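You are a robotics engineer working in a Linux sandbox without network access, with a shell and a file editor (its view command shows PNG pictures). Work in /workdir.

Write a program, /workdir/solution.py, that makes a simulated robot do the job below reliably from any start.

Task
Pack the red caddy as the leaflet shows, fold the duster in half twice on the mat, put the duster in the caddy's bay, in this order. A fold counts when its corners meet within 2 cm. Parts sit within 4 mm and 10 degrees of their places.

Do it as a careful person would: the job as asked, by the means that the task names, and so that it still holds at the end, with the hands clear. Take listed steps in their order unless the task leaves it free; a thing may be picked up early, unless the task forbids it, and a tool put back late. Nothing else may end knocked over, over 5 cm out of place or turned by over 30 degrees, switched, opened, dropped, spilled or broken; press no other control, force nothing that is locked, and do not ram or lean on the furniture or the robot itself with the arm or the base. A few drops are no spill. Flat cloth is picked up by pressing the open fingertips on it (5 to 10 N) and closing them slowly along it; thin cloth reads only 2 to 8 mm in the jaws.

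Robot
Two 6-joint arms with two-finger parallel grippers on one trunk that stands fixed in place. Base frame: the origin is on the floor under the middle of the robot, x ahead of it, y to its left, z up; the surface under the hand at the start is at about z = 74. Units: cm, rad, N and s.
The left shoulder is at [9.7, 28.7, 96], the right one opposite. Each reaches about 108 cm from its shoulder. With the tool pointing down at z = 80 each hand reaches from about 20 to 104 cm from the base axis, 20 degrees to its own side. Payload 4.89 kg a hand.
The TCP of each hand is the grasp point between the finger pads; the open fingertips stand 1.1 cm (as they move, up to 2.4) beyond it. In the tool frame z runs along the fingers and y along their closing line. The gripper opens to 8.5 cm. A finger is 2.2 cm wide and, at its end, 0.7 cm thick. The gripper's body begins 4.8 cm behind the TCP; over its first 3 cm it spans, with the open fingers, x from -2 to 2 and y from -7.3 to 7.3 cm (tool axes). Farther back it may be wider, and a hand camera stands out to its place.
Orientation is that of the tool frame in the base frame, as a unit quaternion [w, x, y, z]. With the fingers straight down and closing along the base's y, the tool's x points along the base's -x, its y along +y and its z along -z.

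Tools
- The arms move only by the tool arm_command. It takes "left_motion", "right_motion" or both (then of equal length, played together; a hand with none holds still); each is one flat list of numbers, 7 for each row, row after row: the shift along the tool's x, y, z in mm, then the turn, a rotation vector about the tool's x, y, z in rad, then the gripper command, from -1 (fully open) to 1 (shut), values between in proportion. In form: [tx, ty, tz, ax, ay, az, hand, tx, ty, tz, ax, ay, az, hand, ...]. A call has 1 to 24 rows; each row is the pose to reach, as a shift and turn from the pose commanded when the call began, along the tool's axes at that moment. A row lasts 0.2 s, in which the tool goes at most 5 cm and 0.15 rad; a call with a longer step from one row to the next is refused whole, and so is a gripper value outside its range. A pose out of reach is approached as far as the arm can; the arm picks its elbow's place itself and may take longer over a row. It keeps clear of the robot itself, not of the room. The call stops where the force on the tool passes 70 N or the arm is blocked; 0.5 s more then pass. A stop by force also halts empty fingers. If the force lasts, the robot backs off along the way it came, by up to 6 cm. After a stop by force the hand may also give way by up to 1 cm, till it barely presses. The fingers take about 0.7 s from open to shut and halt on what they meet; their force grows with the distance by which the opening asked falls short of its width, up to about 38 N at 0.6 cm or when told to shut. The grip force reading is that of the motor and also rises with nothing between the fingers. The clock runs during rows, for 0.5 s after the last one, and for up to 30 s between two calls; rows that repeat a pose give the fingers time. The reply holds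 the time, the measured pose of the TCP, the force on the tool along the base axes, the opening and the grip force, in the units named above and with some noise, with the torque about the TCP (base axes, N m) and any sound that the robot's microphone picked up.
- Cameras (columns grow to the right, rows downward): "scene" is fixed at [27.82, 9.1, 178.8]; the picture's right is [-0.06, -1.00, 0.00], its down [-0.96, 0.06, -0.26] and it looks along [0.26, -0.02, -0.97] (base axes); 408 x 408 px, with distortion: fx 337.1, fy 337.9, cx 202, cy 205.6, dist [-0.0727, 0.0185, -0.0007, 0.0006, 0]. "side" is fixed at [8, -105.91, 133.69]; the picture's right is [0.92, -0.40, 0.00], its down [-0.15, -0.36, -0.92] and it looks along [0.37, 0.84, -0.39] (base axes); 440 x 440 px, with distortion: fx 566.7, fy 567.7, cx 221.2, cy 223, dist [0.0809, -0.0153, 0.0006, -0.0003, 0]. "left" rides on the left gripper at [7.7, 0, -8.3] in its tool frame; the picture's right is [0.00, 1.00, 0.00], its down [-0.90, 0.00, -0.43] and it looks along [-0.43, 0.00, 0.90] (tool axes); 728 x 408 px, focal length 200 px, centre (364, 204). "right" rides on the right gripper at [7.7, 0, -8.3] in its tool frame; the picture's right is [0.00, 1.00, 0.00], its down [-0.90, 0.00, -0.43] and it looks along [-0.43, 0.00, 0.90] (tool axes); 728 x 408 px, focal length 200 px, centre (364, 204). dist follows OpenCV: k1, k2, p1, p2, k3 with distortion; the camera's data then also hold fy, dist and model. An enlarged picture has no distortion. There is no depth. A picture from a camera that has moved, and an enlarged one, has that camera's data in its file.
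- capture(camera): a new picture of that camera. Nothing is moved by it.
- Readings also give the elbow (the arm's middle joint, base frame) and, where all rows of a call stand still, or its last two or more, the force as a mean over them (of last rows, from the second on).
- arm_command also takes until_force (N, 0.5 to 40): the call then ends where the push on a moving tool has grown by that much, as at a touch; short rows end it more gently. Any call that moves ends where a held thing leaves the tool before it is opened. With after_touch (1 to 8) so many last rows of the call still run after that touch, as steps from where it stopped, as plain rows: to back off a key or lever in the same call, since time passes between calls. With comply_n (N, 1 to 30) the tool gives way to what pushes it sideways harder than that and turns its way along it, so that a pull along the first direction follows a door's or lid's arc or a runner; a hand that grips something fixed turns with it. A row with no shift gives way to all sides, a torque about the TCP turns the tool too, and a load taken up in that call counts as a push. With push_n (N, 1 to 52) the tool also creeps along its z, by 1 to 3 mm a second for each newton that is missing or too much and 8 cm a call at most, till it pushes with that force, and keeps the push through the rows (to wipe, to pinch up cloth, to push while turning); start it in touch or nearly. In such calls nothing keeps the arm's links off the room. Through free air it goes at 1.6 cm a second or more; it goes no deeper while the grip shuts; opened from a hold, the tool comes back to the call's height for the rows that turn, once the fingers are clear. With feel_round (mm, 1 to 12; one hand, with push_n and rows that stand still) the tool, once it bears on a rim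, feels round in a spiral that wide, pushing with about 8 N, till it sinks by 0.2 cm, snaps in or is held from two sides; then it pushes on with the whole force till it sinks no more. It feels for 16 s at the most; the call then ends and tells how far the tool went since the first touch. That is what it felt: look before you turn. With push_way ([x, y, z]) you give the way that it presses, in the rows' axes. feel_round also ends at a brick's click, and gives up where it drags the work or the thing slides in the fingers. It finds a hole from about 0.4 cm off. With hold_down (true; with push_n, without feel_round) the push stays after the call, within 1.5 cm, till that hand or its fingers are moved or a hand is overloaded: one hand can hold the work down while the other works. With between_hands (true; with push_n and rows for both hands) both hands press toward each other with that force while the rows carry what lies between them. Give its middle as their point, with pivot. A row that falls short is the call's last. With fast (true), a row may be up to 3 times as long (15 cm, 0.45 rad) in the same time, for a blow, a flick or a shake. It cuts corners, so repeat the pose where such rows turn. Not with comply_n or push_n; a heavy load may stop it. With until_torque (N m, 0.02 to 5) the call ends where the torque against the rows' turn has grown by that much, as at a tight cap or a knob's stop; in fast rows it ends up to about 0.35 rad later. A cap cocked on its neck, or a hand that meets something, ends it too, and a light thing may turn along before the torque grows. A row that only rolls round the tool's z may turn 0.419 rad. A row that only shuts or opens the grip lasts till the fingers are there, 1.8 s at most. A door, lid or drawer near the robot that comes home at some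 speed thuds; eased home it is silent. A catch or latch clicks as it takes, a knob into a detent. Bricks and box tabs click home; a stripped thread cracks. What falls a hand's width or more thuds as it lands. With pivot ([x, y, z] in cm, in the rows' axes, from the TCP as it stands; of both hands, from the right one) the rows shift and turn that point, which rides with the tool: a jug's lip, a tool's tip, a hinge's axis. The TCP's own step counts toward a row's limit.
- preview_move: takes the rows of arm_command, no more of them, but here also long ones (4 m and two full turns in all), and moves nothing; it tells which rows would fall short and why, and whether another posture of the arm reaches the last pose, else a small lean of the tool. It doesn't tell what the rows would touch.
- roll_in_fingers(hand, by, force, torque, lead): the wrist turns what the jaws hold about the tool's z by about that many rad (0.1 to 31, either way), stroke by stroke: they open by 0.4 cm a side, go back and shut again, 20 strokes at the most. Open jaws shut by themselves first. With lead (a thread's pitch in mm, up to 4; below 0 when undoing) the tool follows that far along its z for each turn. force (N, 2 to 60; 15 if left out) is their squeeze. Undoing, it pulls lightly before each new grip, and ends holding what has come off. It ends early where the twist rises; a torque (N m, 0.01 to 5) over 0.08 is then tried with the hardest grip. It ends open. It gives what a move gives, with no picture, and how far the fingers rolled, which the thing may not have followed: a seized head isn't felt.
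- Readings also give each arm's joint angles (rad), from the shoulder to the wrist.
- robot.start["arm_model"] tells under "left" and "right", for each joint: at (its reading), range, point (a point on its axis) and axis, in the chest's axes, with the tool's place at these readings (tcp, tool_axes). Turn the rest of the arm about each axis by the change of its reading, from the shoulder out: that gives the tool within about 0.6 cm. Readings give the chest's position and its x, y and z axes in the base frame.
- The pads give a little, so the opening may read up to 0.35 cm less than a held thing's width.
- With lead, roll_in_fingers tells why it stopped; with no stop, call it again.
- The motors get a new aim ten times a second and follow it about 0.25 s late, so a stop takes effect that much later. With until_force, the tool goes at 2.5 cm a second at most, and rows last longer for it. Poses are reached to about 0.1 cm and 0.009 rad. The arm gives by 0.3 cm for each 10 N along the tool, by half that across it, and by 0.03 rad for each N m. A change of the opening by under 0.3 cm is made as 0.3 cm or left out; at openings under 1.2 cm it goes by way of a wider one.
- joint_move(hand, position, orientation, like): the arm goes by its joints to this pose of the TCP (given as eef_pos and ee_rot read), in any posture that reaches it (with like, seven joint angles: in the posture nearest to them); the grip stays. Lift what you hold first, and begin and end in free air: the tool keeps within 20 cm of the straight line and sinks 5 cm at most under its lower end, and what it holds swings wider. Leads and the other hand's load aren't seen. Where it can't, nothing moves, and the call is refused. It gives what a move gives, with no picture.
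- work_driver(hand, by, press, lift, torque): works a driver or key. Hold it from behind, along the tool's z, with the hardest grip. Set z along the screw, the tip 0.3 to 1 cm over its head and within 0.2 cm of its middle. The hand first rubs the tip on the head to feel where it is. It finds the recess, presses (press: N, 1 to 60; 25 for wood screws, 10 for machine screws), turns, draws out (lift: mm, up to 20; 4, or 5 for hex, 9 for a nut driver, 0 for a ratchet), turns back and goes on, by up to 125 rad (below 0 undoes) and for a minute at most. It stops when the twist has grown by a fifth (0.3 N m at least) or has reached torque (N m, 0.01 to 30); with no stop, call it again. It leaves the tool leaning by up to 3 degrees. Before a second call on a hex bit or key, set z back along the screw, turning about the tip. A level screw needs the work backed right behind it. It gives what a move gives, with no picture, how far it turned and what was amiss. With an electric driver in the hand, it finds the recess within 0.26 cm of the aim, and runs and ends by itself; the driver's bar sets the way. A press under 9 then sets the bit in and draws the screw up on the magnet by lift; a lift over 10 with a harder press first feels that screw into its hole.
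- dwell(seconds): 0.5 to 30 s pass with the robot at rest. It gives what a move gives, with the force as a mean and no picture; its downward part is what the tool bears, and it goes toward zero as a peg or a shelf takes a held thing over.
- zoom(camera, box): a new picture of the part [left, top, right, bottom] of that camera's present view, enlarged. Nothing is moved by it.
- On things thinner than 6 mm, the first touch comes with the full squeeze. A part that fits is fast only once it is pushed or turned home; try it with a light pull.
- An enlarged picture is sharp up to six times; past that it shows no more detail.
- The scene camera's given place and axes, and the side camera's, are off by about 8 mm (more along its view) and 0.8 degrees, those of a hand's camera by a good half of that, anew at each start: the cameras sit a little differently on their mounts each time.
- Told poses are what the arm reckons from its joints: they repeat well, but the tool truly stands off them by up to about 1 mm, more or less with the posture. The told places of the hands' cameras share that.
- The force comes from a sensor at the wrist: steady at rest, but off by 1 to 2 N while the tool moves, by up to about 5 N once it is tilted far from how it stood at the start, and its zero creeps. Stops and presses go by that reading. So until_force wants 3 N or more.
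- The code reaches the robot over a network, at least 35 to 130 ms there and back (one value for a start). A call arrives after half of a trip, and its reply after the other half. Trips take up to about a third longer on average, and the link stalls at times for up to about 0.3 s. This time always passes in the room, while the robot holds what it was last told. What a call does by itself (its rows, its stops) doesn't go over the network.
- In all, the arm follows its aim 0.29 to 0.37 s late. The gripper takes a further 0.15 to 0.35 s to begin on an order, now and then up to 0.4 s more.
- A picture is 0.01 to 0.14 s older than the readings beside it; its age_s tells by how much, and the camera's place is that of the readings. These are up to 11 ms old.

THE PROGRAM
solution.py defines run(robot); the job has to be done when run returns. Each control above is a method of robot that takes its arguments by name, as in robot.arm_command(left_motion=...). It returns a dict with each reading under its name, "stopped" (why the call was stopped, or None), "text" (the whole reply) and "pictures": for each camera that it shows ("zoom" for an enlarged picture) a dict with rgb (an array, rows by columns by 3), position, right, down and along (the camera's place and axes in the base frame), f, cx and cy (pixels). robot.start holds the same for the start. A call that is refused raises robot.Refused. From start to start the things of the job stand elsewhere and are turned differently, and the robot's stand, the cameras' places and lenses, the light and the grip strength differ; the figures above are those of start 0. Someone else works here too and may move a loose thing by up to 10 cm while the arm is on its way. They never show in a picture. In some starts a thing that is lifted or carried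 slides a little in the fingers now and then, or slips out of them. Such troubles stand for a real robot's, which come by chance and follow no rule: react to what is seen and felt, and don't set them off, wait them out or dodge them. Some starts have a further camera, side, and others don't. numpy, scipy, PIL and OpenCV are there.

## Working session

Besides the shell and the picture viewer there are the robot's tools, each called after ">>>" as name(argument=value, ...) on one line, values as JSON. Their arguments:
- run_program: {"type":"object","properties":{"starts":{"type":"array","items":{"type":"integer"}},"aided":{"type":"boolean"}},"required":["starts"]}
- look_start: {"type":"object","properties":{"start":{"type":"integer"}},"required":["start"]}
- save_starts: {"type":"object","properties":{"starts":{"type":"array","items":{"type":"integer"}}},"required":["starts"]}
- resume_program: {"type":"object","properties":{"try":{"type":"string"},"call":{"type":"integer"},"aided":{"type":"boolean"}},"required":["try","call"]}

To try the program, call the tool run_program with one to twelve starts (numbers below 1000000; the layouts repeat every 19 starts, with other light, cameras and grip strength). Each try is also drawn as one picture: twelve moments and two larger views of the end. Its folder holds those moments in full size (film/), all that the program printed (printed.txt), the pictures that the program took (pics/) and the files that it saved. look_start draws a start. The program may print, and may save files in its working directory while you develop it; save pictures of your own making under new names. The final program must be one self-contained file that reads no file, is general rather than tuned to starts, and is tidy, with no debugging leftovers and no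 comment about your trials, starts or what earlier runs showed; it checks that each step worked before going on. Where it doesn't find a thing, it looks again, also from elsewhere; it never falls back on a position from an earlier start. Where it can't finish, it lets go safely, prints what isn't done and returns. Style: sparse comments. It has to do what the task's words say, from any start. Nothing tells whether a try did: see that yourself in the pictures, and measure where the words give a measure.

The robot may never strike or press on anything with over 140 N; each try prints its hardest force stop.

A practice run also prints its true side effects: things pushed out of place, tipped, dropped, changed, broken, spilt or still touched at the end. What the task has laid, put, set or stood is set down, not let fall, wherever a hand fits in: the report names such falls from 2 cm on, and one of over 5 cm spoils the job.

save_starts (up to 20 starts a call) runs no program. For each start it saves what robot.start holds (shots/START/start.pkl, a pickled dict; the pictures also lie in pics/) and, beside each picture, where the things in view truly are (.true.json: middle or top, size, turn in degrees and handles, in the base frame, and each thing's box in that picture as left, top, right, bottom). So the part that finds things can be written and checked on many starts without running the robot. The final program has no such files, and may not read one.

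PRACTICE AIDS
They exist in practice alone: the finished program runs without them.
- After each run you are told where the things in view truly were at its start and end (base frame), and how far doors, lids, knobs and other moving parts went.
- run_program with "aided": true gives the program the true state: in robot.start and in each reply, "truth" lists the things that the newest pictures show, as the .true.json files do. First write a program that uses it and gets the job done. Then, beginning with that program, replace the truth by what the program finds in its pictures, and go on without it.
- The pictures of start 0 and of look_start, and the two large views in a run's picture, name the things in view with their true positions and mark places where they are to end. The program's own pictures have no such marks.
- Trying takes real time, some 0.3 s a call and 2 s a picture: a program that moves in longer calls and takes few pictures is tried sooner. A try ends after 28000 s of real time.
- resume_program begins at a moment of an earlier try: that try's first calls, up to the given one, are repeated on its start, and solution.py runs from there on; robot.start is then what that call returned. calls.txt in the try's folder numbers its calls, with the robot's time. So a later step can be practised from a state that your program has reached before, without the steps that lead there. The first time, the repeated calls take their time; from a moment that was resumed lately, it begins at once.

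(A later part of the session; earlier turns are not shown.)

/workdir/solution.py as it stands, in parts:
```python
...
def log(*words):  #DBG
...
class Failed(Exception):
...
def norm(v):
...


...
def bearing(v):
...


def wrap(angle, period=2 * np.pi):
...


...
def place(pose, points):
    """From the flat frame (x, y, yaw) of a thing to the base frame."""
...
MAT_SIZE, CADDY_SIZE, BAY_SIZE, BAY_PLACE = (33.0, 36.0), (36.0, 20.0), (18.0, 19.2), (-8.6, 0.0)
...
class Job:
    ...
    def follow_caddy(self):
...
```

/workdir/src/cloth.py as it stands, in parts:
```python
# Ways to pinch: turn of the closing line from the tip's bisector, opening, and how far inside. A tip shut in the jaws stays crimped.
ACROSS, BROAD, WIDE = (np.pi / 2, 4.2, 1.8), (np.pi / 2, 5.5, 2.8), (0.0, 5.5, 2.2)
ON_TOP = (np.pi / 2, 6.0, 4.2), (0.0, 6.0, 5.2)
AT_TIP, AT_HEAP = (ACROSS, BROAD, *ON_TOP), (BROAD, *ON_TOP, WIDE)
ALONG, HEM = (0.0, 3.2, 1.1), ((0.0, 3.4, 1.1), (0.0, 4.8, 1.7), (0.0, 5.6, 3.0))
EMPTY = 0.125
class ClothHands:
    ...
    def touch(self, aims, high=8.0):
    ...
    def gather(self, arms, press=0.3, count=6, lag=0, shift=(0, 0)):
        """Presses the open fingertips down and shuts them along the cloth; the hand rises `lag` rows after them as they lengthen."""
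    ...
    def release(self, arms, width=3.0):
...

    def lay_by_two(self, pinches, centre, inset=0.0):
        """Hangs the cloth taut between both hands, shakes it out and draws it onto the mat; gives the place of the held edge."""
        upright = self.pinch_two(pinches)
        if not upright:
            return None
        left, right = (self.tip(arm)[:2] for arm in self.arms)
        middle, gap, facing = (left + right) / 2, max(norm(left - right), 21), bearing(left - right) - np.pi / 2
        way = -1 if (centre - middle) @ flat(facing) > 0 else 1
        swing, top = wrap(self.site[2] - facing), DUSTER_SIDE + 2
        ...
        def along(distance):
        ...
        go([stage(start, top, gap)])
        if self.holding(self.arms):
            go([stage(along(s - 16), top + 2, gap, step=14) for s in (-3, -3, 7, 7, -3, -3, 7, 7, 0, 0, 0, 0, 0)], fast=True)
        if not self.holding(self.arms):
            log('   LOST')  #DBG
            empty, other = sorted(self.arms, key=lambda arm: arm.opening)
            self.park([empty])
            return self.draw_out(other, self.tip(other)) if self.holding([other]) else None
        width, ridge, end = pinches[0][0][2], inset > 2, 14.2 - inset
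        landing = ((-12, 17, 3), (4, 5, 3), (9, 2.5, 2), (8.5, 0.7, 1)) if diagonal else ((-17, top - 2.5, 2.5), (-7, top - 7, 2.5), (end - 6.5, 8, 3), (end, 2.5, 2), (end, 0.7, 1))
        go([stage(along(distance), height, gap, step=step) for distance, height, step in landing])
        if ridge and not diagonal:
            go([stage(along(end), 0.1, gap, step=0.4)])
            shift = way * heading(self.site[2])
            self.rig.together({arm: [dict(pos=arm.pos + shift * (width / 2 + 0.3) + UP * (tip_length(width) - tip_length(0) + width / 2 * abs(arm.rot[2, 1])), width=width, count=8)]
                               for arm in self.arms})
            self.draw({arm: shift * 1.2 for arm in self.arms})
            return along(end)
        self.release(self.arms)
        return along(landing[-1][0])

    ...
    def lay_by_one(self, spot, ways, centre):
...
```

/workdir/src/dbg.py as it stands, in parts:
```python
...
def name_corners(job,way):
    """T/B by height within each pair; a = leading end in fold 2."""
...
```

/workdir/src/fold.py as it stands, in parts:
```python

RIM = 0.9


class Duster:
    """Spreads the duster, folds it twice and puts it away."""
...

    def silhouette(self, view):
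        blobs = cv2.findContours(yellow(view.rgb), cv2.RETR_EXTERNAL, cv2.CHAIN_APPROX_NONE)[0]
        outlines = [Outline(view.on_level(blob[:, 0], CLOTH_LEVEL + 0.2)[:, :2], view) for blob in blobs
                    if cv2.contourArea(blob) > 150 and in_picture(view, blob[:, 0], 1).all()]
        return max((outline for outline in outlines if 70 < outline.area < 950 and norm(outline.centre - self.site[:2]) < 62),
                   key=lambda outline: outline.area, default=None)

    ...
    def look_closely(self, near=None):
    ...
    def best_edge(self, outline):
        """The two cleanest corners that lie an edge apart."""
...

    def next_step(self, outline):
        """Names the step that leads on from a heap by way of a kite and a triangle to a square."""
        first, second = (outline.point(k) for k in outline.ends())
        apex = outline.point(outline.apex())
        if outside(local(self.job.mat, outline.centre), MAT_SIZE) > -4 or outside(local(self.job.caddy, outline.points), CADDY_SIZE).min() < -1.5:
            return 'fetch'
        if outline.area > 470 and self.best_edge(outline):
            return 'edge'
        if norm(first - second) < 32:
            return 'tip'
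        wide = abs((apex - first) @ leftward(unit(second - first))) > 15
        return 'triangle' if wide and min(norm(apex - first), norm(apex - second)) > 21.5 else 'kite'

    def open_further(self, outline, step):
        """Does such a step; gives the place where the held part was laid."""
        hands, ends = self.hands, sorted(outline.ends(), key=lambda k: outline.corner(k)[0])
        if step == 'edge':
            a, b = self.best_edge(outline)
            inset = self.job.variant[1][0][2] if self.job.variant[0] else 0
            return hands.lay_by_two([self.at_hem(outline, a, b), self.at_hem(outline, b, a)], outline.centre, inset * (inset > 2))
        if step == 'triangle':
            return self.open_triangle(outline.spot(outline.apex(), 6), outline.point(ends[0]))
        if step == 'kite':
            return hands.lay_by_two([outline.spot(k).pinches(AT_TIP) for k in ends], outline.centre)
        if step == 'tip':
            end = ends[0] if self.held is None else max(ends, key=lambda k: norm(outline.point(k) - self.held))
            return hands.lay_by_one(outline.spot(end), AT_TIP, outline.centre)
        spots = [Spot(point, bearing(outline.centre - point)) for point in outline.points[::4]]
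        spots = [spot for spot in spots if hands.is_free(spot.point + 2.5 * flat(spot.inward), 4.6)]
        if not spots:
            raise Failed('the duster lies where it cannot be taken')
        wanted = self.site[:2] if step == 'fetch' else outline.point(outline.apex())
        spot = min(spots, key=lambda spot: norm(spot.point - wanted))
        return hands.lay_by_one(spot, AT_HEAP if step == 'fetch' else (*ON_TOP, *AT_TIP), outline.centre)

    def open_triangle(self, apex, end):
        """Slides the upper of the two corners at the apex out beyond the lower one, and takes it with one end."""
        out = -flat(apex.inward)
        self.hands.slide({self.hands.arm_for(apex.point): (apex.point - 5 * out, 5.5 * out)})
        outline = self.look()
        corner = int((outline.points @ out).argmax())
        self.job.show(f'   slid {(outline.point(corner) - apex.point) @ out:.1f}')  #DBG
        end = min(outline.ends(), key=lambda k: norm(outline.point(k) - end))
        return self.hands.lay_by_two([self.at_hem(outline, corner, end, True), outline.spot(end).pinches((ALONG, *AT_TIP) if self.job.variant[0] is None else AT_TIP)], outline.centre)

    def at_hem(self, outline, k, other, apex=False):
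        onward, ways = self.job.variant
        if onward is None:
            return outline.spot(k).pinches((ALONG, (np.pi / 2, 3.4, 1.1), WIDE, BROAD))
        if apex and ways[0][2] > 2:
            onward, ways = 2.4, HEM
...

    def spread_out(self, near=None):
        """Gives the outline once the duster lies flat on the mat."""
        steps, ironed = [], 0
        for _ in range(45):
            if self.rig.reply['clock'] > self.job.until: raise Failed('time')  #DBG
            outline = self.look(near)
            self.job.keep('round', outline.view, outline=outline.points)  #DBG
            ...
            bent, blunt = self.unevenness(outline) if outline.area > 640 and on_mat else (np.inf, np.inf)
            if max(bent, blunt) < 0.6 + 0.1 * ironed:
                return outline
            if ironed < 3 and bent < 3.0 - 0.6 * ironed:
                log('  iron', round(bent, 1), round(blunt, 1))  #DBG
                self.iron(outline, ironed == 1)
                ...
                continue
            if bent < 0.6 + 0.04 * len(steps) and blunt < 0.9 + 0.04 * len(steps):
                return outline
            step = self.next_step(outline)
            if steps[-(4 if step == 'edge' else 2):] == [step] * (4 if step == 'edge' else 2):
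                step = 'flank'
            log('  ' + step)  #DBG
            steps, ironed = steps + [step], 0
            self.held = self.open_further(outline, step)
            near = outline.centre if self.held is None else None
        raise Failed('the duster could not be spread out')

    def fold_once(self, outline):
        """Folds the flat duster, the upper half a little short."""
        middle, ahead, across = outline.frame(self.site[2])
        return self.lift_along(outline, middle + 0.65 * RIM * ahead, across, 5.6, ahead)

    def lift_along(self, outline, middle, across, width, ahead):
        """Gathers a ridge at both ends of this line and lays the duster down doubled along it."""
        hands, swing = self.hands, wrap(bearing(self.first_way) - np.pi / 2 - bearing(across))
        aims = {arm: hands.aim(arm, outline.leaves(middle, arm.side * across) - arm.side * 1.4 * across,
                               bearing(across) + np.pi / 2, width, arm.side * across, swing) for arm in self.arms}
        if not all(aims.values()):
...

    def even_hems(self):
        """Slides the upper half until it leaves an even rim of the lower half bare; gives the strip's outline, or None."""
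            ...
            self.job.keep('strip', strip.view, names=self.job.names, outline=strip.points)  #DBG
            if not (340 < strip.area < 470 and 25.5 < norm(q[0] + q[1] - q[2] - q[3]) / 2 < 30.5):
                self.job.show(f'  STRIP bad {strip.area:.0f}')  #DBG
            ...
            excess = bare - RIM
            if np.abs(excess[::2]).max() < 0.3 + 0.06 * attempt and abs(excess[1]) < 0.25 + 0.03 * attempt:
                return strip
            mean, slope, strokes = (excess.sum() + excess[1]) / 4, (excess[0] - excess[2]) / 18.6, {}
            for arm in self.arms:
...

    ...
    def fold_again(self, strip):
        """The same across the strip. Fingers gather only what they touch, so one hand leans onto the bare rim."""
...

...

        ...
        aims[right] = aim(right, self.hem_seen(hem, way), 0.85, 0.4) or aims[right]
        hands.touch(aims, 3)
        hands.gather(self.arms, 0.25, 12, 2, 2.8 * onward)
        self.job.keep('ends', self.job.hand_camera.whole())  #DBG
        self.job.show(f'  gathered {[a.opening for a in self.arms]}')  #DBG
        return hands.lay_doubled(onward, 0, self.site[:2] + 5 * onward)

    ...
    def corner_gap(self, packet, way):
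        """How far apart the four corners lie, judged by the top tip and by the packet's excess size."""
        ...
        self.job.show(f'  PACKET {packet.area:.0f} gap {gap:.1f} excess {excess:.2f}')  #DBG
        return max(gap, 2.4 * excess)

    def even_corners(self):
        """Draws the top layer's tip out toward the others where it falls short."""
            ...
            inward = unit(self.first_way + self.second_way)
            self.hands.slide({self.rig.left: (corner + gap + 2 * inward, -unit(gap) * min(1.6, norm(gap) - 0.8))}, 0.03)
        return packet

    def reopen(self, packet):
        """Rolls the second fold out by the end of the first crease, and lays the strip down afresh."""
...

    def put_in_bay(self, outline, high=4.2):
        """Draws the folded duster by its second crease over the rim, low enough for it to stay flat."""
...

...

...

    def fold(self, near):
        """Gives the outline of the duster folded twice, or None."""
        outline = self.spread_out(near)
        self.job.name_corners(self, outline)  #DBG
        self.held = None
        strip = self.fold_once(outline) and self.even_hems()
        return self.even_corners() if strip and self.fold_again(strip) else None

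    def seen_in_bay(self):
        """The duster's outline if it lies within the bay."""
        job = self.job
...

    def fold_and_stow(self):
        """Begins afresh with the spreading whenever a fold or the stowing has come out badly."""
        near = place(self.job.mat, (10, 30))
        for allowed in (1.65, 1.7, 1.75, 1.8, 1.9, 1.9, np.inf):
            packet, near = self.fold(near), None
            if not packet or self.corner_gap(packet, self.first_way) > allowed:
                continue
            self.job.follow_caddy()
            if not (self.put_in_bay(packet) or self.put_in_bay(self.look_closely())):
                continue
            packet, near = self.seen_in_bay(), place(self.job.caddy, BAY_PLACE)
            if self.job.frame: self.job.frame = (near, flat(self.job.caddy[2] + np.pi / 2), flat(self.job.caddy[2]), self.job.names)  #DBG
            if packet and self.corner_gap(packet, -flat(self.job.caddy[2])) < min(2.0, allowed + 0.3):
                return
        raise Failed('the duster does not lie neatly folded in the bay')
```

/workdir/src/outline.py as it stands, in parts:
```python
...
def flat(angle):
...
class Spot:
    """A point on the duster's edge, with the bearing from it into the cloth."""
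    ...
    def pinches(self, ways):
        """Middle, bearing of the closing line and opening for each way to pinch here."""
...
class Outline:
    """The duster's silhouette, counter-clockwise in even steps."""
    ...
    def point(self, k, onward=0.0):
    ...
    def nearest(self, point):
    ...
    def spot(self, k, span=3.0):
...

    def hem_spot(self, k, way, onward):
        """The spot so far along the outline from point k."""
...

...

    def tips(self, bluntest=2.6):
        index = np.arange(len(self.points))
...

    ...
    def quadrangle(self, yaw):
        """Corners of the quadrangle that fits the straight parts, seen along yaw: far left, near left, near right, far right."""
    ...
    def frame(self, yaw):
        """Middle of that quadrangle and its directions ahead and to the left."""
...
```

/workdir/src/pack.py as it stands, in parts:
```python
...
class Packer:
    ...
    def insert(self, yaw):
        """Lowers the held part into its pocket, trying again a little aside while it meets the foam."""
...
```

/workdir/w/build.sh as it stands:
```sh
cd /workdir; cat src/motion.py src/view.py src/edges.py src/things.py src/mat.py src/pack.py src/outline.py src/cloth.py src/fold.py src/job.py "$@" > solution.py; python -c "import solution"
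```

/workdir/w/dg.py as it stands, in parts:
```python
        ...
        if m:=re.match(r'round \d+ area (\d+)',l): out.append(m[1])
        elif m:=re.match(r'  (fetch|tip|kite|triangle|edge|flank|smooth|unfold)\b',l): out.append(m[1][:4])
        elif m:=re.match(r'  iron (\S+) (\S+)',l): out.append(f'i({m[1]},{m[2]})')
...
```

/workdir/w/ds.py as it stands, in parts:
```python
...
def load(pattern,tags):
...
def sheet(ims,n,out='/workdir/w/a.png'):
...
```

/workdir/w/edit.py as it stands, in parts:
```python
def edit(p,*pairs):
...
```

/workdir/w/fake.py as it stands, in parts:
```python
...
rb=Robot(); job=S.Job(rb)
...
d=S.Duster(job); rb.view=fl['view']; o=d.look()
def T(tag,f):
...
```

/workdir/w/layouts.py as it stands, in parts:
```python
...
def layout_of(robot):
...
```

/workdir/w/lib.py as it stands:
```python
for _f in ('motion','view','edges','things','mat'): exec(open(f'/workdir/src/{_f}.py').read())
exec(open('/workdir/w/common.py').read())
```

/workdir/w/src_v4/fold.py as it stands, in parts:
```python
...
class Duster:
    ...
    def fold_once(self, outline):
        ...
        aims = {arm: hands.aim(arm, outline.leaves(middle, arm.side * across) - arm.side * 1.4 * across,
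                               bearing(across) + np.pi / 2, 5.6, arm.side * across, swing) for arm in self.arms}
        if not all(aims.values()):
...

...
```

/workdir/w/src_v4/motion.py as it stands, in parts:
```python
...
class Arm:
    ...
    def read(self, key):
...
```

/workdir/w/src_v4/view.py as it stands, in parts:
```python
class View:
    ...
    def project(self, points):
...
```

View /workdir/w/a.png

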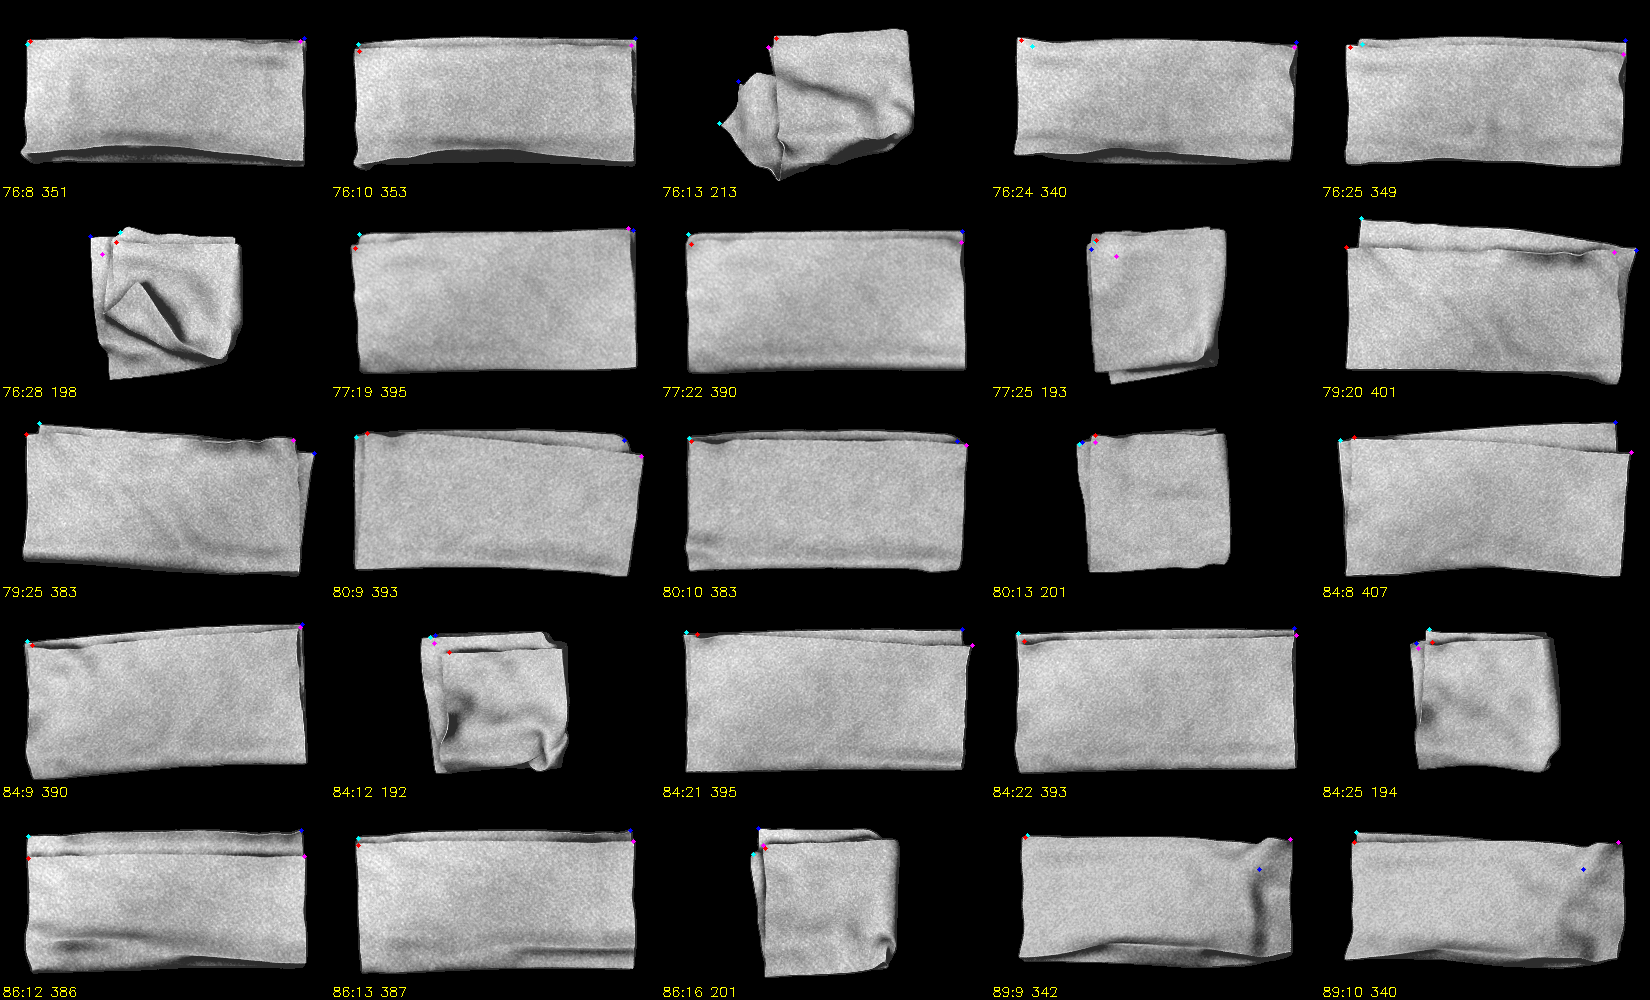

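```bash
cd /workdir; cut -c1-220 runs/118_start84/log.txt | tail -22; cat w/ds.py; python3 w/all.py 118_start84 packet; grep -A3 "carry" runs/117_start80/log.txt | cut -c1-200
```

```text
start t527 Ba(-13.1,7.1,0.1) Bb(14.4,5.4,0.4) Ta(-12.9,6.8,0.5) Tb(13.9,4.9,1.0) [0.6, 0.9]
  gathered [0.44, 0.44] t549 Ba(-12.7,7.1,0.1) Bb(10.7,4.4,0.4) Ta(-12.8,6.7,0.5) Tb(10.6,3.7,0.5) [0.5, 0.7]
   ridge [0.44, 0.44]
   hang t554 Ba(13.6,4.3,3.7) Bb(13.9,4.6,3.3) Ta(11.5,4.2,3.6) Tb(14.8,3.1,4.0) 3.5
   laid [0.41, 0.36] t561 Ba(2.8,6.5,1.2) Bb(3.0,6.2,1.2) Ta(2.4,6.4,0.3) Tb(2.5,5.4,1.2) 1.3
   insets [1.  1.2 1.4] [0. 0. 0.] size 14.3 14.5
  PACKET 199 gap 1.4 excess 0.54 t568 Ba(2.8,6.5,1.1) Bb(3.0,6.2,1.1) Ta(2.4,6.4,0.3) Tb(2.4,5.5,1.2) 1.2
  pushed 0.8 t577 Ba(2.8,5.2,1.0) Bb(3.0,5.0,1.1) Ta(2.3,5.3,0.5) Tb(2.2,4.6,3.1) 2.7
  back t579 Ba(2.8,6.2,1.0) Bb(3.1,5.8,1.0) Ta(2.2,6.2,0.3) Tb(2.5,5.2,1.4) 1.5
  pushed 0.8 t594 Ba(1.6,6.4,1.0) Bb(1.6,5.9,1.0) Ta(1.8,6.2,0.2) Tb(1.4,5.5,1.5) 1.5
  back t596 Ba(2.6,6.2,1.0) Bb(2.8,5.9,0.9) Ta(2.1,6.2,0.3) Tb(2.3,5.4,1.5) 1.5
  pressing t600 Ba(2.7,6.4,0.4) Bb(2.8,5.9,0.4) Ta(2.1,6.2,0.1) Tb(2.3,5.4,0.8) 1.1
  pressed t601 Ba(2.7,6.4,0.8) Bb(2.9,5.9,0.7) Ta(2.1,6.2,0.2) Tb(2.3,5.4,1.3) 1.4
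   insets [0.9 1.  1. ] [0. 0. 0.] size 14.5 14.7
  PACKET 198 gap 1.0 excess 0.49 t605 Ba(2.7,6.4,0.8) Bb(2.9,5.9,0.7) Ta(2.1,6.2,0.2) Tb(2.3,5.4,1.3) 1.4
   carry 0.8
import pickle,glob,cv2,numpy as np
exec(open('/workdir/w/lib.py').read())
exec(open('/workdir/src/outline.py').read())
def load(pattern,tags):
    out=[]
    for f in sorted(glob.glob(f'/workdir/runs/{pattern}/rec.pkl')):
        for i,r in enumerate(pickle.load(open(f,'rb'))):
            if r['tag'] in tags:
                p=dict(r['pic']); p['rgb']=cv2.imdecode(p.pop('png'),1)
                v=View(p); v.origin=r['origin']; v.axes=r['axes']; r['view']=v; r['id']=f.split('/')[-2]+f':{i}'; out.append(r)
    return out
def sheet(ims,n,out='/workdir/w/a.png'):
    rows=[np.hstack(ims[i:i+n]) for i in range(0,len(ims),n)]; W=max(r.shape[1] for r in rows)
    cv2.imwrite(out,np.vstack([np.pad(r,((0,0),(0,W-r.shape[1]),(0,0))) for r in rows])[...,::-1])
3
   carry 0.48
   caddy [ 0.002 -0.009  0.001] 0.34
  in bay -1.017466020277256
   insets [0.3 0.4 0.3] [1.3 1.  0.6] size 14.0 14.4
```

View /workdir/w/a.png

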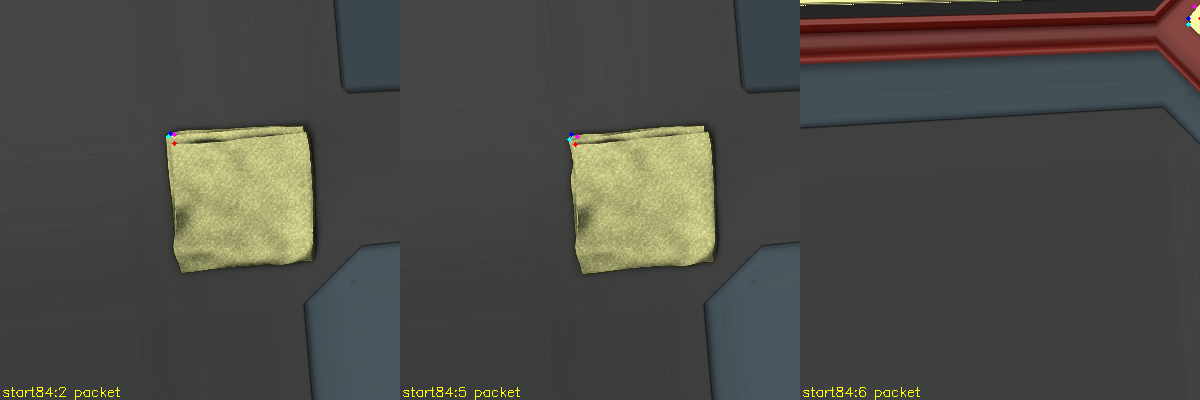

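```bash
cd /workdir; cat > w/t.py <<'E'
exec(open('w/ds.py').read())
ims=[]
for run in ('118_start84','117_start80'):
    r=load(run,['packet'])[-1]; o=Outline(r['outline']); print(o.area,o.centre,r['c'].round(1).tolist(),r['way'],r['caddy'])
    im=r['view'].rgb.copy(); px=r['view'].project(np.insert(o.points,2,74.7,axis=1))
    for p in px[::4]: cv2.circle(im,tuple(int(x) for x in p),1,(255,0,255),-1)
    for p in r['view'].project(r['c']): cv2.circle(im,tuple(int(x) for x in p),2,(0,0,255),-1)
    ims.append(cv2.resize(im,(700,700)))
sheet(ims,2)
E
python3 w/t.py
```

```text
161.33937089991014 [ 51.36744428 -34.25068312] [[58.4, -29.9, 74.7], [57.2, -29.5, 75.6], [57.6, -28.2, 75.2], [58.0, -28.6, 75.3]] [-1. -0.] [ 59.8 -34.3   0. ]
182.60453970859817 [ 90.04366149 -45.13806539] [[88.5, -35.7, 75.4], [89.1, -35.7, 74.5], [89.4, -36.1, 74.7], [89.7, -36.4, 75.7]] [-0.65675559 -0.7541035 ] [ 95.22956307 -37.84720417   0.85428801]
```

View /workdir/w/a.png

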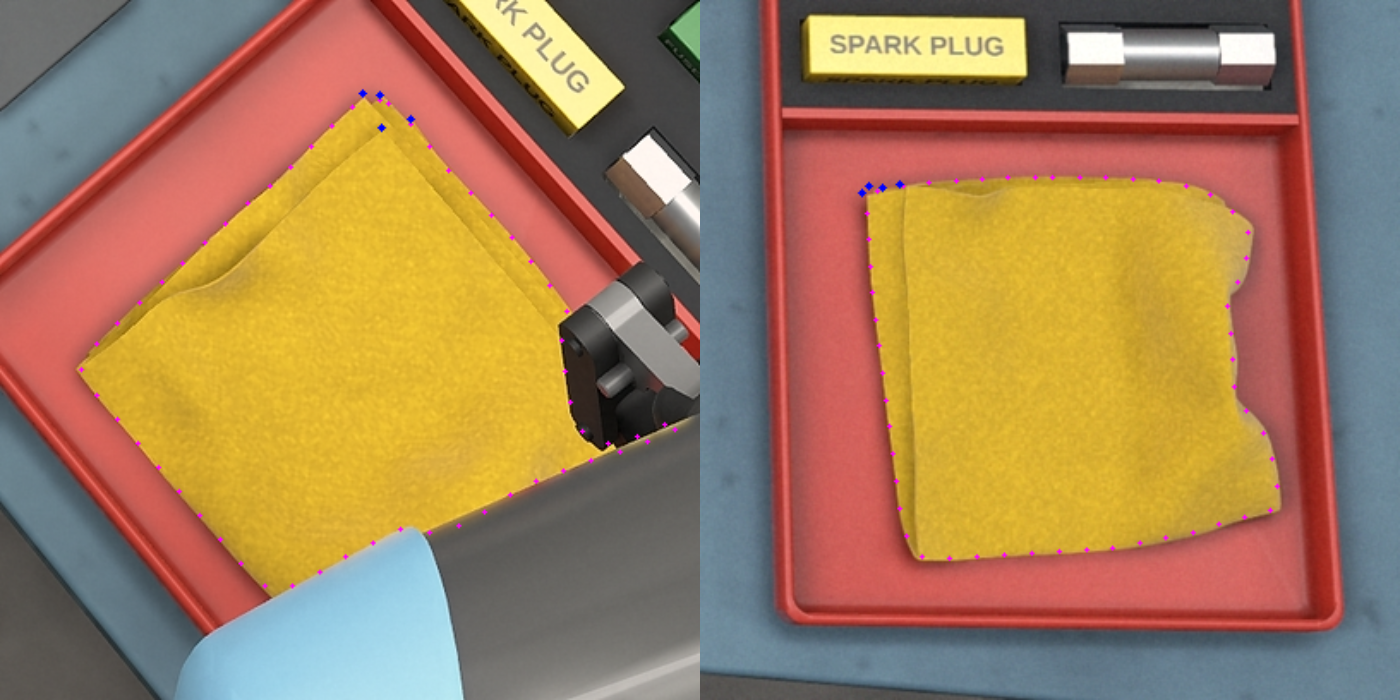

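```bash
cd /workdir; cp -r src w/src_2300; cat > w/t.py <<'E'
exec(open('/workdir/w/edit.py').read())
s=open('src/fold.py').read()
def cut(s,a,b):
    i=s.index(a); j=s.index(b,i); return s[:i]+s[j:]
s=cut(s,"    def at_hem(","    def spread_out(")
s=cut(s,"    def reopen(","    def put_in_bay(")
open('src/fold.py','w').write(s)
edit('fold.py',
("RIM = 0.9\n","RIM = 0.9\n# Seconds on the robot's clock: for the whole job, for one more attempt from a heap, and for folding and stowing alone.\nPATIENCE, ATTEMPT, FOLDING = 2400, 400, 150\n"),
("""    def silhouette(self, view):""","""    def time_left(self):
        return PATIENCE - self.rig.reply['clock']

    def silhouette(self, view):"""),
("""    def next_step(self, outline):""","""    def next_step(self, outline, last):"""),
("""        if outline.area > 470 and self.best_edge(outline):
            return 'edge'
        if norm(first - second) < 32:
""","""        if last == 'fold' and outline.area < 470:
            return 'peel'
        if outline.area > 470 and self.best_edge(outline):
            return 'edge'
        if norm(first - second) < (27 if last == 'fetch' else 24):
"""),
("""            a, b = self.best_edge(outline)
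            inset = self.job.variant[1][0][2] if self.job.variant[0] else 0
            return hands.lay_by_two([self.at_hem(outline, a, b), self.at_hem(outline, b, a)], outline.centre, inset * (inset > 2))
""","""            return hands.lay_by_two([outline.spot(k).pinches(AT_CORNER) for k in self.best_edge(outline)], outline.centre)
"""),
("""        spots = [Spot(point, bearing(outline.centre - point)) for point in outline.points[::4]]
""","""        if step == 'peel':
            corner = outline.point(outline.nearest(outline.quadrangle(bearing(self.first_way))[2]))
            return hands.lay_by_one(Spot(corner, bearing(self.first_way + self.second_way)), self.job.variant or ON_TOP, outline.centre)
        spots = [Spot(point, bearing(outline.centre - point)) for point in outline.points[::4]]
"""),
("""[self.at_hem(outline, corner, end, True), outline.spot(end).pinches((ALONG, *AT_TIP) if self.job.variant[0] is None else AT_TIP)]""",
 """[outline.spot(corner).pinches(AT_CORNER), outline.spot(end).pinches((ALONG, *AT_TIP))]"""),
("""    def spread_out(self, near=None):
        \"\"\"Gives the outline once the duster lies flat on the mat.\"\"\"
        steps, ironed = [], 0
        for _ in range(45):
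            if self.rig.reply['clock'] > self.job.until: raise Failed('time')  #DBG
""","""    def spread_out(self, near=None):
        \"\"\"Gives the outline once the duster lies flat on the mat; it is looked for at `near`, or else lies there badly folded.\"\"\"
        steps, ironed, self.held = ['fold' if near is None else 'heap'], 0, None
        while True:
"""),
("""            if max(bent, blunt) < 0.6 + 0.1 * ironed:
                return outline
""","""            if max(bent, blunt) < (0.6 + 0.1 * ironed if self.time_left() > FOLDING else 4):
                return outline
            if self.time_left() < FOLDING:
                raise Failed('the duster could not be spread out')
"""),
("""            if bent < 0.6 + 0.04 * len(steps) and blunt < 0.9 + 0.04 * len(steps):
                return outline
            step = self.next_step(outline)
            if steps[-(4 if step == 'edge' else 2):] == [step] * (4 if step == 'edge' else 2):
                step = 'flank'
""","""            if max(bent, blunt - 0.3) < 0.7 + 0.15 * steps.count('edge'):
                return outline
            step = self.next_step(outline, steps[-1])
            repeats = {'edge': 4, 'tip': 3}.get(step, 2)
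            if steps[-repeats:] == [step] * repeats:
                step = 'flank'
"""),
("""            near = outline.centre if self.held is None else None
        raise Failed('the duster could not be spread out')
""","""            near = outline.centre if self.held is None else None
"""),
("""        \"\"\"Folds the flat duster, the upper half a little short.\"\"\"
        middle, ahead, across = outline.frame(self.site[2])
        return self.lift_along(outline, middle + 0.65 * RIM * ahead, across, 5.6, ahead)

    def lift_along(self, outline, middle, across, width, ahead):
        \"\"\"Gathers a ridge at both ends of this line and lays the duster down doubled along it.\"\"\"
        hands, swing = self.hands, wrap(bearing(self.first_way) - np.pi / 2 - bearing(across))
""","""        \"\"\"Gathers a ridge at both ends of the middle line and lays the duster down doubled along it, the upper half a little short.\"\"\"
        middle, ahead, across = outline.frame(self.site[2])
        middle = middle + 0.65 * RIM * ahead
        hands, swing = self.hands, wrap(bearing(self.first_way) - np.pi / 2 - bearing(across))
"""),
("np.pi / 2, width, arm.side * across, swing)","np.pi / 2, 5.6, arm.side * across, swing)"),
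("""            if not (340 < strip.area < 470 and""","""            if not (min(365, 330 + 20 * attempt) < strip.area < 470 and"""),
("""            if np.abs(excess[::2]).max() < 0.3 + 0.06 * attempt and abs(excess[1]) < 0.25 + 0.03 * attempt:
                return strip
""","""            if np.abs(excess[::2]).max() < 0.3 + 0.06 * attempt and abs(excess[1]) < 0.25 + 0.03 * attempt:
                return strip if strip.area > 365 else None
"""),
("return max(gap, 2.4 * excess)","return max(gap, 2.7 * excess)"),
("min(1.6, norm(gap) - 0.8))}, 0.03)","min(2.0, norm(gap) - 0.6))}, 0.06)"),
)
s=open('src/fold.py').read()
i=s.index("    def fold(self, near):"); j=s.index("    def seen_in_bay(")
s=s[:i]+'''    def fold(self, near):
        """Gives the outline of the duster folded twice, or None."""
        outline = self.spread_out(near)
        self.job.name_corners(self, outline)  #DBG
        if not self.fold_once(outline):
            return None
        strip = self.even_hems() or (self.time_left() < ATTEMPT and self.look_closely())
        return self.even_corners() if strip and self.fold_again(strip) else None

'''+s[j:]
i=s.index("    def fold_and_stow(")
s=s[:i]+'''    def fold_and_stow(self):
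        """Begins afresh whenever a fold or the stowing has come out badly, as long as there is time for it."""
        near = place(self.job.mat, (10, 30))
        while self.time_left() > FOLDING:
            packet, near = self.fold(near), None
            allowed = np.interp(self.time_left(), (ATTEMPT, 6 * ATTEMPT), (2.2, 1.7))
            gap = self.corner_gap(packet, self.first_way) if packet else np.inf
            if not packet or (gap > allowed and self.time_left() > ATTEMPT):
                continue
            self.job.follow_caddy()
            if not (self.put_in_bay(packet) or self.put_in_bay(self.look_closely())):
                continue
            packet, near = self.seen_in_bay(), place(self.job.caddy, BAY_PLACE)
            if self.job.frame: self.job.frame = (near, flat(self.job.caddy[2] + np.pi / 2), flat(self.job.caddy[2]), self.job.names)  #DBG
            if packet and max(gap, self.corner_gap(packet, -flat(self.job.caddy[2]))) <= allowed:
                return
            if packet and self.time_left() < ATTEMPT:
                raise Failed('it lies folded in the bay, but its corners seem to be over 2 cm apart')
        raise Failed('no neat fold came about in time')
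'''
open('src/fold.py','w').write(s)
s=open('src/cloth.py').read()
s=cut(s,"        if ridge and not diagonal:","        self.release(self.arms)\n        return along(landing")
open('src/cloth.py','w').write(s)
edit('cloth.py',
("""ACROSS, BROAD, WIDE = (np.pi / 2, 4.2, 1.8), (np.pi / 2, 5.5, 2.8), (0.0, 5.5, 2.2)""","""ALONG, ACROSS, BROAD, WIDE = (0.0, 3.2, 1.1), (np.pi / 2, 4.2, 1.8), (np.pi / 2, 5.5, 2.8), (0.0, 5.5, 2.2)"""),
("""ALONG, HEM = (0.0, 3.2, 1.1), ((0.0, 3.4, 1.1), (0.0, 4.8, 1.7), (0.0, 5.6, 3.0))""","""AT_CORNER = ALONG, (np.pi / 2, 3.4, 1.1), WIDE, BROAD"""),
("def lay_by_two(self, pinches, centre, inset=0.0):","def lay_by_two(self, pinches, centre):"),
("""        width, ridge, end = pinches[0][0][2], inset > 2, 14.2 - inset
        landing = ((-12, 17, 3), (4, 5, 3), (9, 2.5, 2), (8.5, 0.7, 1)) if diagonal else ((-17, top - 2.5, 2.5), (-7, top - 7, 2.5), (end - 6.5, 8, 3), (end, 2.5, 2), (end, 0.7, 1))
""","""        landing = (((-12, 17, 3), (4, 5, 3), (9, 2.5, 2), (8.5, 0.7, 1)) if diagonal else
                   ((-17, top - 2.5, 2.5), (-7, top - 7, 2.5), (7.7, 8, 3), (14.2, 2.5, 2), (14.2, 0.7, 1)))
"""))
s=open('src/outline.py').read()
s=cut(s,"    def hem_spot(","    def tips(")
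open('src/outline.py','w').write(s)
E
python3 w/t.py; cat > w/p.py <<'E'
PATIENCE=1100
Job.variant=None
_run=run
def run(robot):
    k=layout_of(robot); Job.variant=(((np.pi/2,6.0,4.8),(0.0,6.0,5.2)),((np.pi/2,4.6,4.2),(np.pi/2,6.0,4.8)))[k%2]; log('VARIANT',Job.variant); _run(robot)
E
sh w/build.sh src/dbg.py w/layouts.py w/p.py; cat w/fake.py; python3 w/lint.py solution.py | head -30
```

```text
# kinematic dry run of the cloth code on a recorded picture, to catch slips of the pen
import sys,pickle; sys.path.insert(0,'/workdir')
exec(open('/workdir/w/ds.py').read())
import solution as S, numpy as np, os
os.chdir('/tmp')
st=pickle.load(open('/workdir/shots/10/start.pkl','rb'))
class Robot:
    class Refused(Exception): pass
    def __init__(s): s.start=st; s.r=dict(st); s.n=0; s.view=None
    def arm_command(s,**k):
        s.r=dict(s.r); s.r['stopped']=None
        for h in ('left','right'):
            m=k.get(h+'_motion')
            if m is None: continue
            m=np.reshape(m,(-1,7)); assert len(m)<=24
            d=np.diff(np.vstack([np.zeros(7),m]),axis=0); lim=3 if k.get('fast') else 1
            assert np.linalg.norm(d[:,:3],axis=1).max()<=50*lim,d
            w,x,y,z=s.r[h+'_ee_rot']; R=S.Rotation.from_quat([x,y,z,w]).as_matrix()
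            s.r[h+'_eef_pos']=np.array(s.r[h+'_eef_pos'])+R@m[-1,:3]/10
            x,y,z,w=S.Rotation.from_matrix(R@S.turn(m[-1,3:6])).as_quat(); s.r[h+'_ee_rot']=[w,x,y,z]
            s.r[h+'_opening']=max(0.3,(1-m[-1,6])*4.25)
        s.r['clock']+=0.2*len(k.get('left_motion') or k.get('right_motion'))/7+0.6
        return s.r
    def capture(s,camera): return dict(pictures={camera:st['pictures'][camera]})
    def zoom(s,camera,box): return dict(pictures={'zoom':s.view.picture})
rb=Robot(); job=S.Job(rb)
fl=load('110_start48',['flat'])[0]; sp=load('112_start48',['strip'])[-1]; pk=load('112_start48',['packet'])[-1]
job.mat,job.caddy=fl['mat'],fl['caddy']
for p in S.PARTS: p.pos=job.packer.seat(p); p.rot=S.turn(S.UP*job.caddy[2])
job.packer.packed=list(S.PARTS)
job.stand_aside(job.rig.left); job.stand_aside(job.rig.right)
d=S.Duster(job); rb.view=fl['view']; o=d.look()
def T(tag,f):
    import time; t=time.time(); c=rb.r['clock']; r=f(); print(tag,r if not isinstance(r,S.Outline) else 'outline',f"sim {rb.r['clock']-c:.0f} cpu {time.time()-t:.1f}"); d.hands.park()
for v in (0,2,8):
    S.Job.variant=S.VARIANTS[v]; T('edge',lambda:d.open_further(o,'edge')); T('tri',lambda:d.open_further(o,'triangle'))
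T('iron',lambda:d.iron(o,False)); T('edge',lambda:d.open_further(o,'edge')); T('tip',lambda:d.open_further(o,'tip')); T('flank',lambda:d.open_further(o,'flank'))
T('fold1',lambda:d.fold_once(o)); rb.view=sp['view']; T('hems',d.even_hems); s=d.look_closely(); T('fold2',lambda:d.fold_again(s))
rb.view=pk['view']; T('corners',d.even_corners); p=d.look_closely(); T('gap',lambda:d.corner_gap(p,d.first_way)); T('bay',lambda:d.put_in_bay(p))
job.packer.track_caddy=lambda v:True
T('seen',d.seen_in_bay); T('withdraw',job.withdraw)
undefined set()
unused ['strip_setup', 'stack_setup']
```

```bash
cd /workdir; cat > w/t.py <<'E'
exec(open('/workdir/w/edit.py').read())
edit('fold.py',("min(365, 330 + 20 * attempt) < strip.area","360 < strip.area"),("return strip if strip.area > 365 else None","return strip"))
s=open('w/fake.py').read()
s=s.replace("""for v in (0,2,8):
    S.Job.variant=S.VARIANTS[v]; T('edge',lambda:d.open_further(o,'edge')); T('tri',lambda:d.open_further(o,'triangle'))
""","""T('tri',lambda:d.open_further(o,'triangle')); T('next',lambda:d.next_step(o,'fold'))
""").replace("T('bay',lambda:d.put_in_bay(p))","T('bay',lambda:d.put_in_bay(p)); T('next',lambda:d.next_step(p,'fold')); T('peel',lambda:d.open_further(p,'peel'))")
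s+="""
rb.r['clock']=S.PATIENCE-300; rb.view=pk['view']
try: d.fold_and_stow()
except S.Failed as e: print('failed',e,rb.r['clock'])
"""
open('w/fake.py','w').write(s)
s=open('w/dg.py').read().replace("smooth|unfold","peel").replace("l[8:30]","l[28:40]")
open('w/dg.py','w').write(s)
E
python3 w/t.py; sh w/build.sh src/dbg.py w/layouts.py w/p.py; python3 w/fake.py 2>&1 | grep -v "^   " | cut -c1-150
```

```text
tri [55.17324474  2.42228631] sim 49 cpu 0.1
next edge sim 0 cpu 0.0
iron None sim 21 cpu 0.1
edge [72.17319644  2.46280714] sim 38 cpu 0.2
tip [ 54.70423267 -10.57886855] sim 24 cpu 0.0
flank [ 54.70423267 -10.57886855] sim 21 cpu 0.0
fold1 True sim 27 cpu 0.0
hems outline sim 1 cpu 0.1
fold2 True sim 30 cpu 0.1
corners outline sim 1 cpu 0.1
gap 1.5670133589233712 sim 0 cpu 0.1
bay True sim 21 cpu 0.0
next peel sim 0 cpu 0.0
peel [ 54.70423267 -10.57886855] sim 20 cpu 0.0
seen None sim 3 cpu 0.0
withdraw None sim 5 cpu 0.0
failed the duster could not be spread out 968.2000000000007
```

```bash
cd /workdir; ls runs/117_start84 runs/118_start84 | head -40; sed -n 276,292p runs/117_start84/calls.txt | cut -c1-400; echo; sed -n 276,296p runs/118_start84/calls.txt | cut -c1-400
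```

```text
runs/117_start84:
calls.txt
film
film.png
log.txt
pics
printed.txt
rec.pkl
solution.py

runs/118_start84:
calls.txt
film
film.png
log.txt
pics
printed.txt
rec.pkl
solution.py
276 525.6 s arm_command
277 525.6 s zoom
278 525.7 s zoom
279 532.2 s arm_command
280 534.0 s arm_command
281 535.3 s arm_command
282 535.4 s zoom
283 536.5 s arm_command
284 537.4 s arm_command
285 539.5 s arm_command
286 541.4 s arm_command
287 545.8 s arm_command
288 545.8 s capture
289 547.0 s arm_command
290 551.5 s arm_command
291 557.0 s arm_command
292 558.5 s arm_command

276 525.6 s arm_command
277 525.6 s zoom
278 525.7 s zoom
279 525.7 s capture
280 525.8 s capture
281 525.9 s capture
282 527.2 s arm_command
283 527.2 s zoom
284 528.6 s arm_command
285 528.7 s zoom
286 528.7 s zoom
287 534.9 s arm_command
288 536.7 s arm_command
289 538.0 s arm_command
290 538.1 s zoom
291 539.2 s arm_command
292 540.1 s arm_command
293 542.1 s arm_command
294 544.2 s arm_command
295 548.7 s arm_command
296 548.7 s capture
```

```bash
cd /workdir; cat > w/t.py <<'E'
exec(open('/workdir/w/edit.py').read())
edit('fold.py',("""        hands.touch(aims, 3)
        hands.gather(self.arms, 0.25, 12, 2, 2.8 * onward)
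""","""        hands.touch(aims, 3)
        log('   landed', [(round(a.pos[2] - aims[a]['pos'][2], 2), a.read('contact_force').tolist()) for a in self.arms])  #DBG
        hands.gather(self.arms, 0.25, 12, 2, 2.8 * onward)
        log('   forces', [a.read('contact_force').tolist() for a in self.arms])  #DBG
"""))
E
python3 w/t.py; sh w/build.sh src/dbg.py w/layouts.py w/p.py; python3 w/fake.py 2>&1 | grep -E "landed|forces|failed|Error" | cut -c1-150
```

```text
failed the duster could not be spread out 968.2000000000007
```

```bash
cd /workdir; grep -n "def log" -A4 src/motion.py; grep -n "def read" -A3 src/motion.py; grep -E "landed|forces" /tmp/log.txt | tail -3
```

```text
17:def log(*words):  #DBG
18-    with open('log.txt', 'a') as file:  #DBG
19-        print(*words, file=file)  #DBG
20-  #DBG
21-  #DBG
78:    def read(self, key):
79-        return np.array(self.rig.reply[f'{self.name}_{key}'], float)
80-
81-    def measured(self):
   landed [(np.float64(-0.7), [0.0, 0.0, 0.0]), (np.float64(-0.7), [0.0, 0.0, 0.0])]
   forces [[0.0, 0.0, 0.0], [0.0, 0.0, 0.0]]
```

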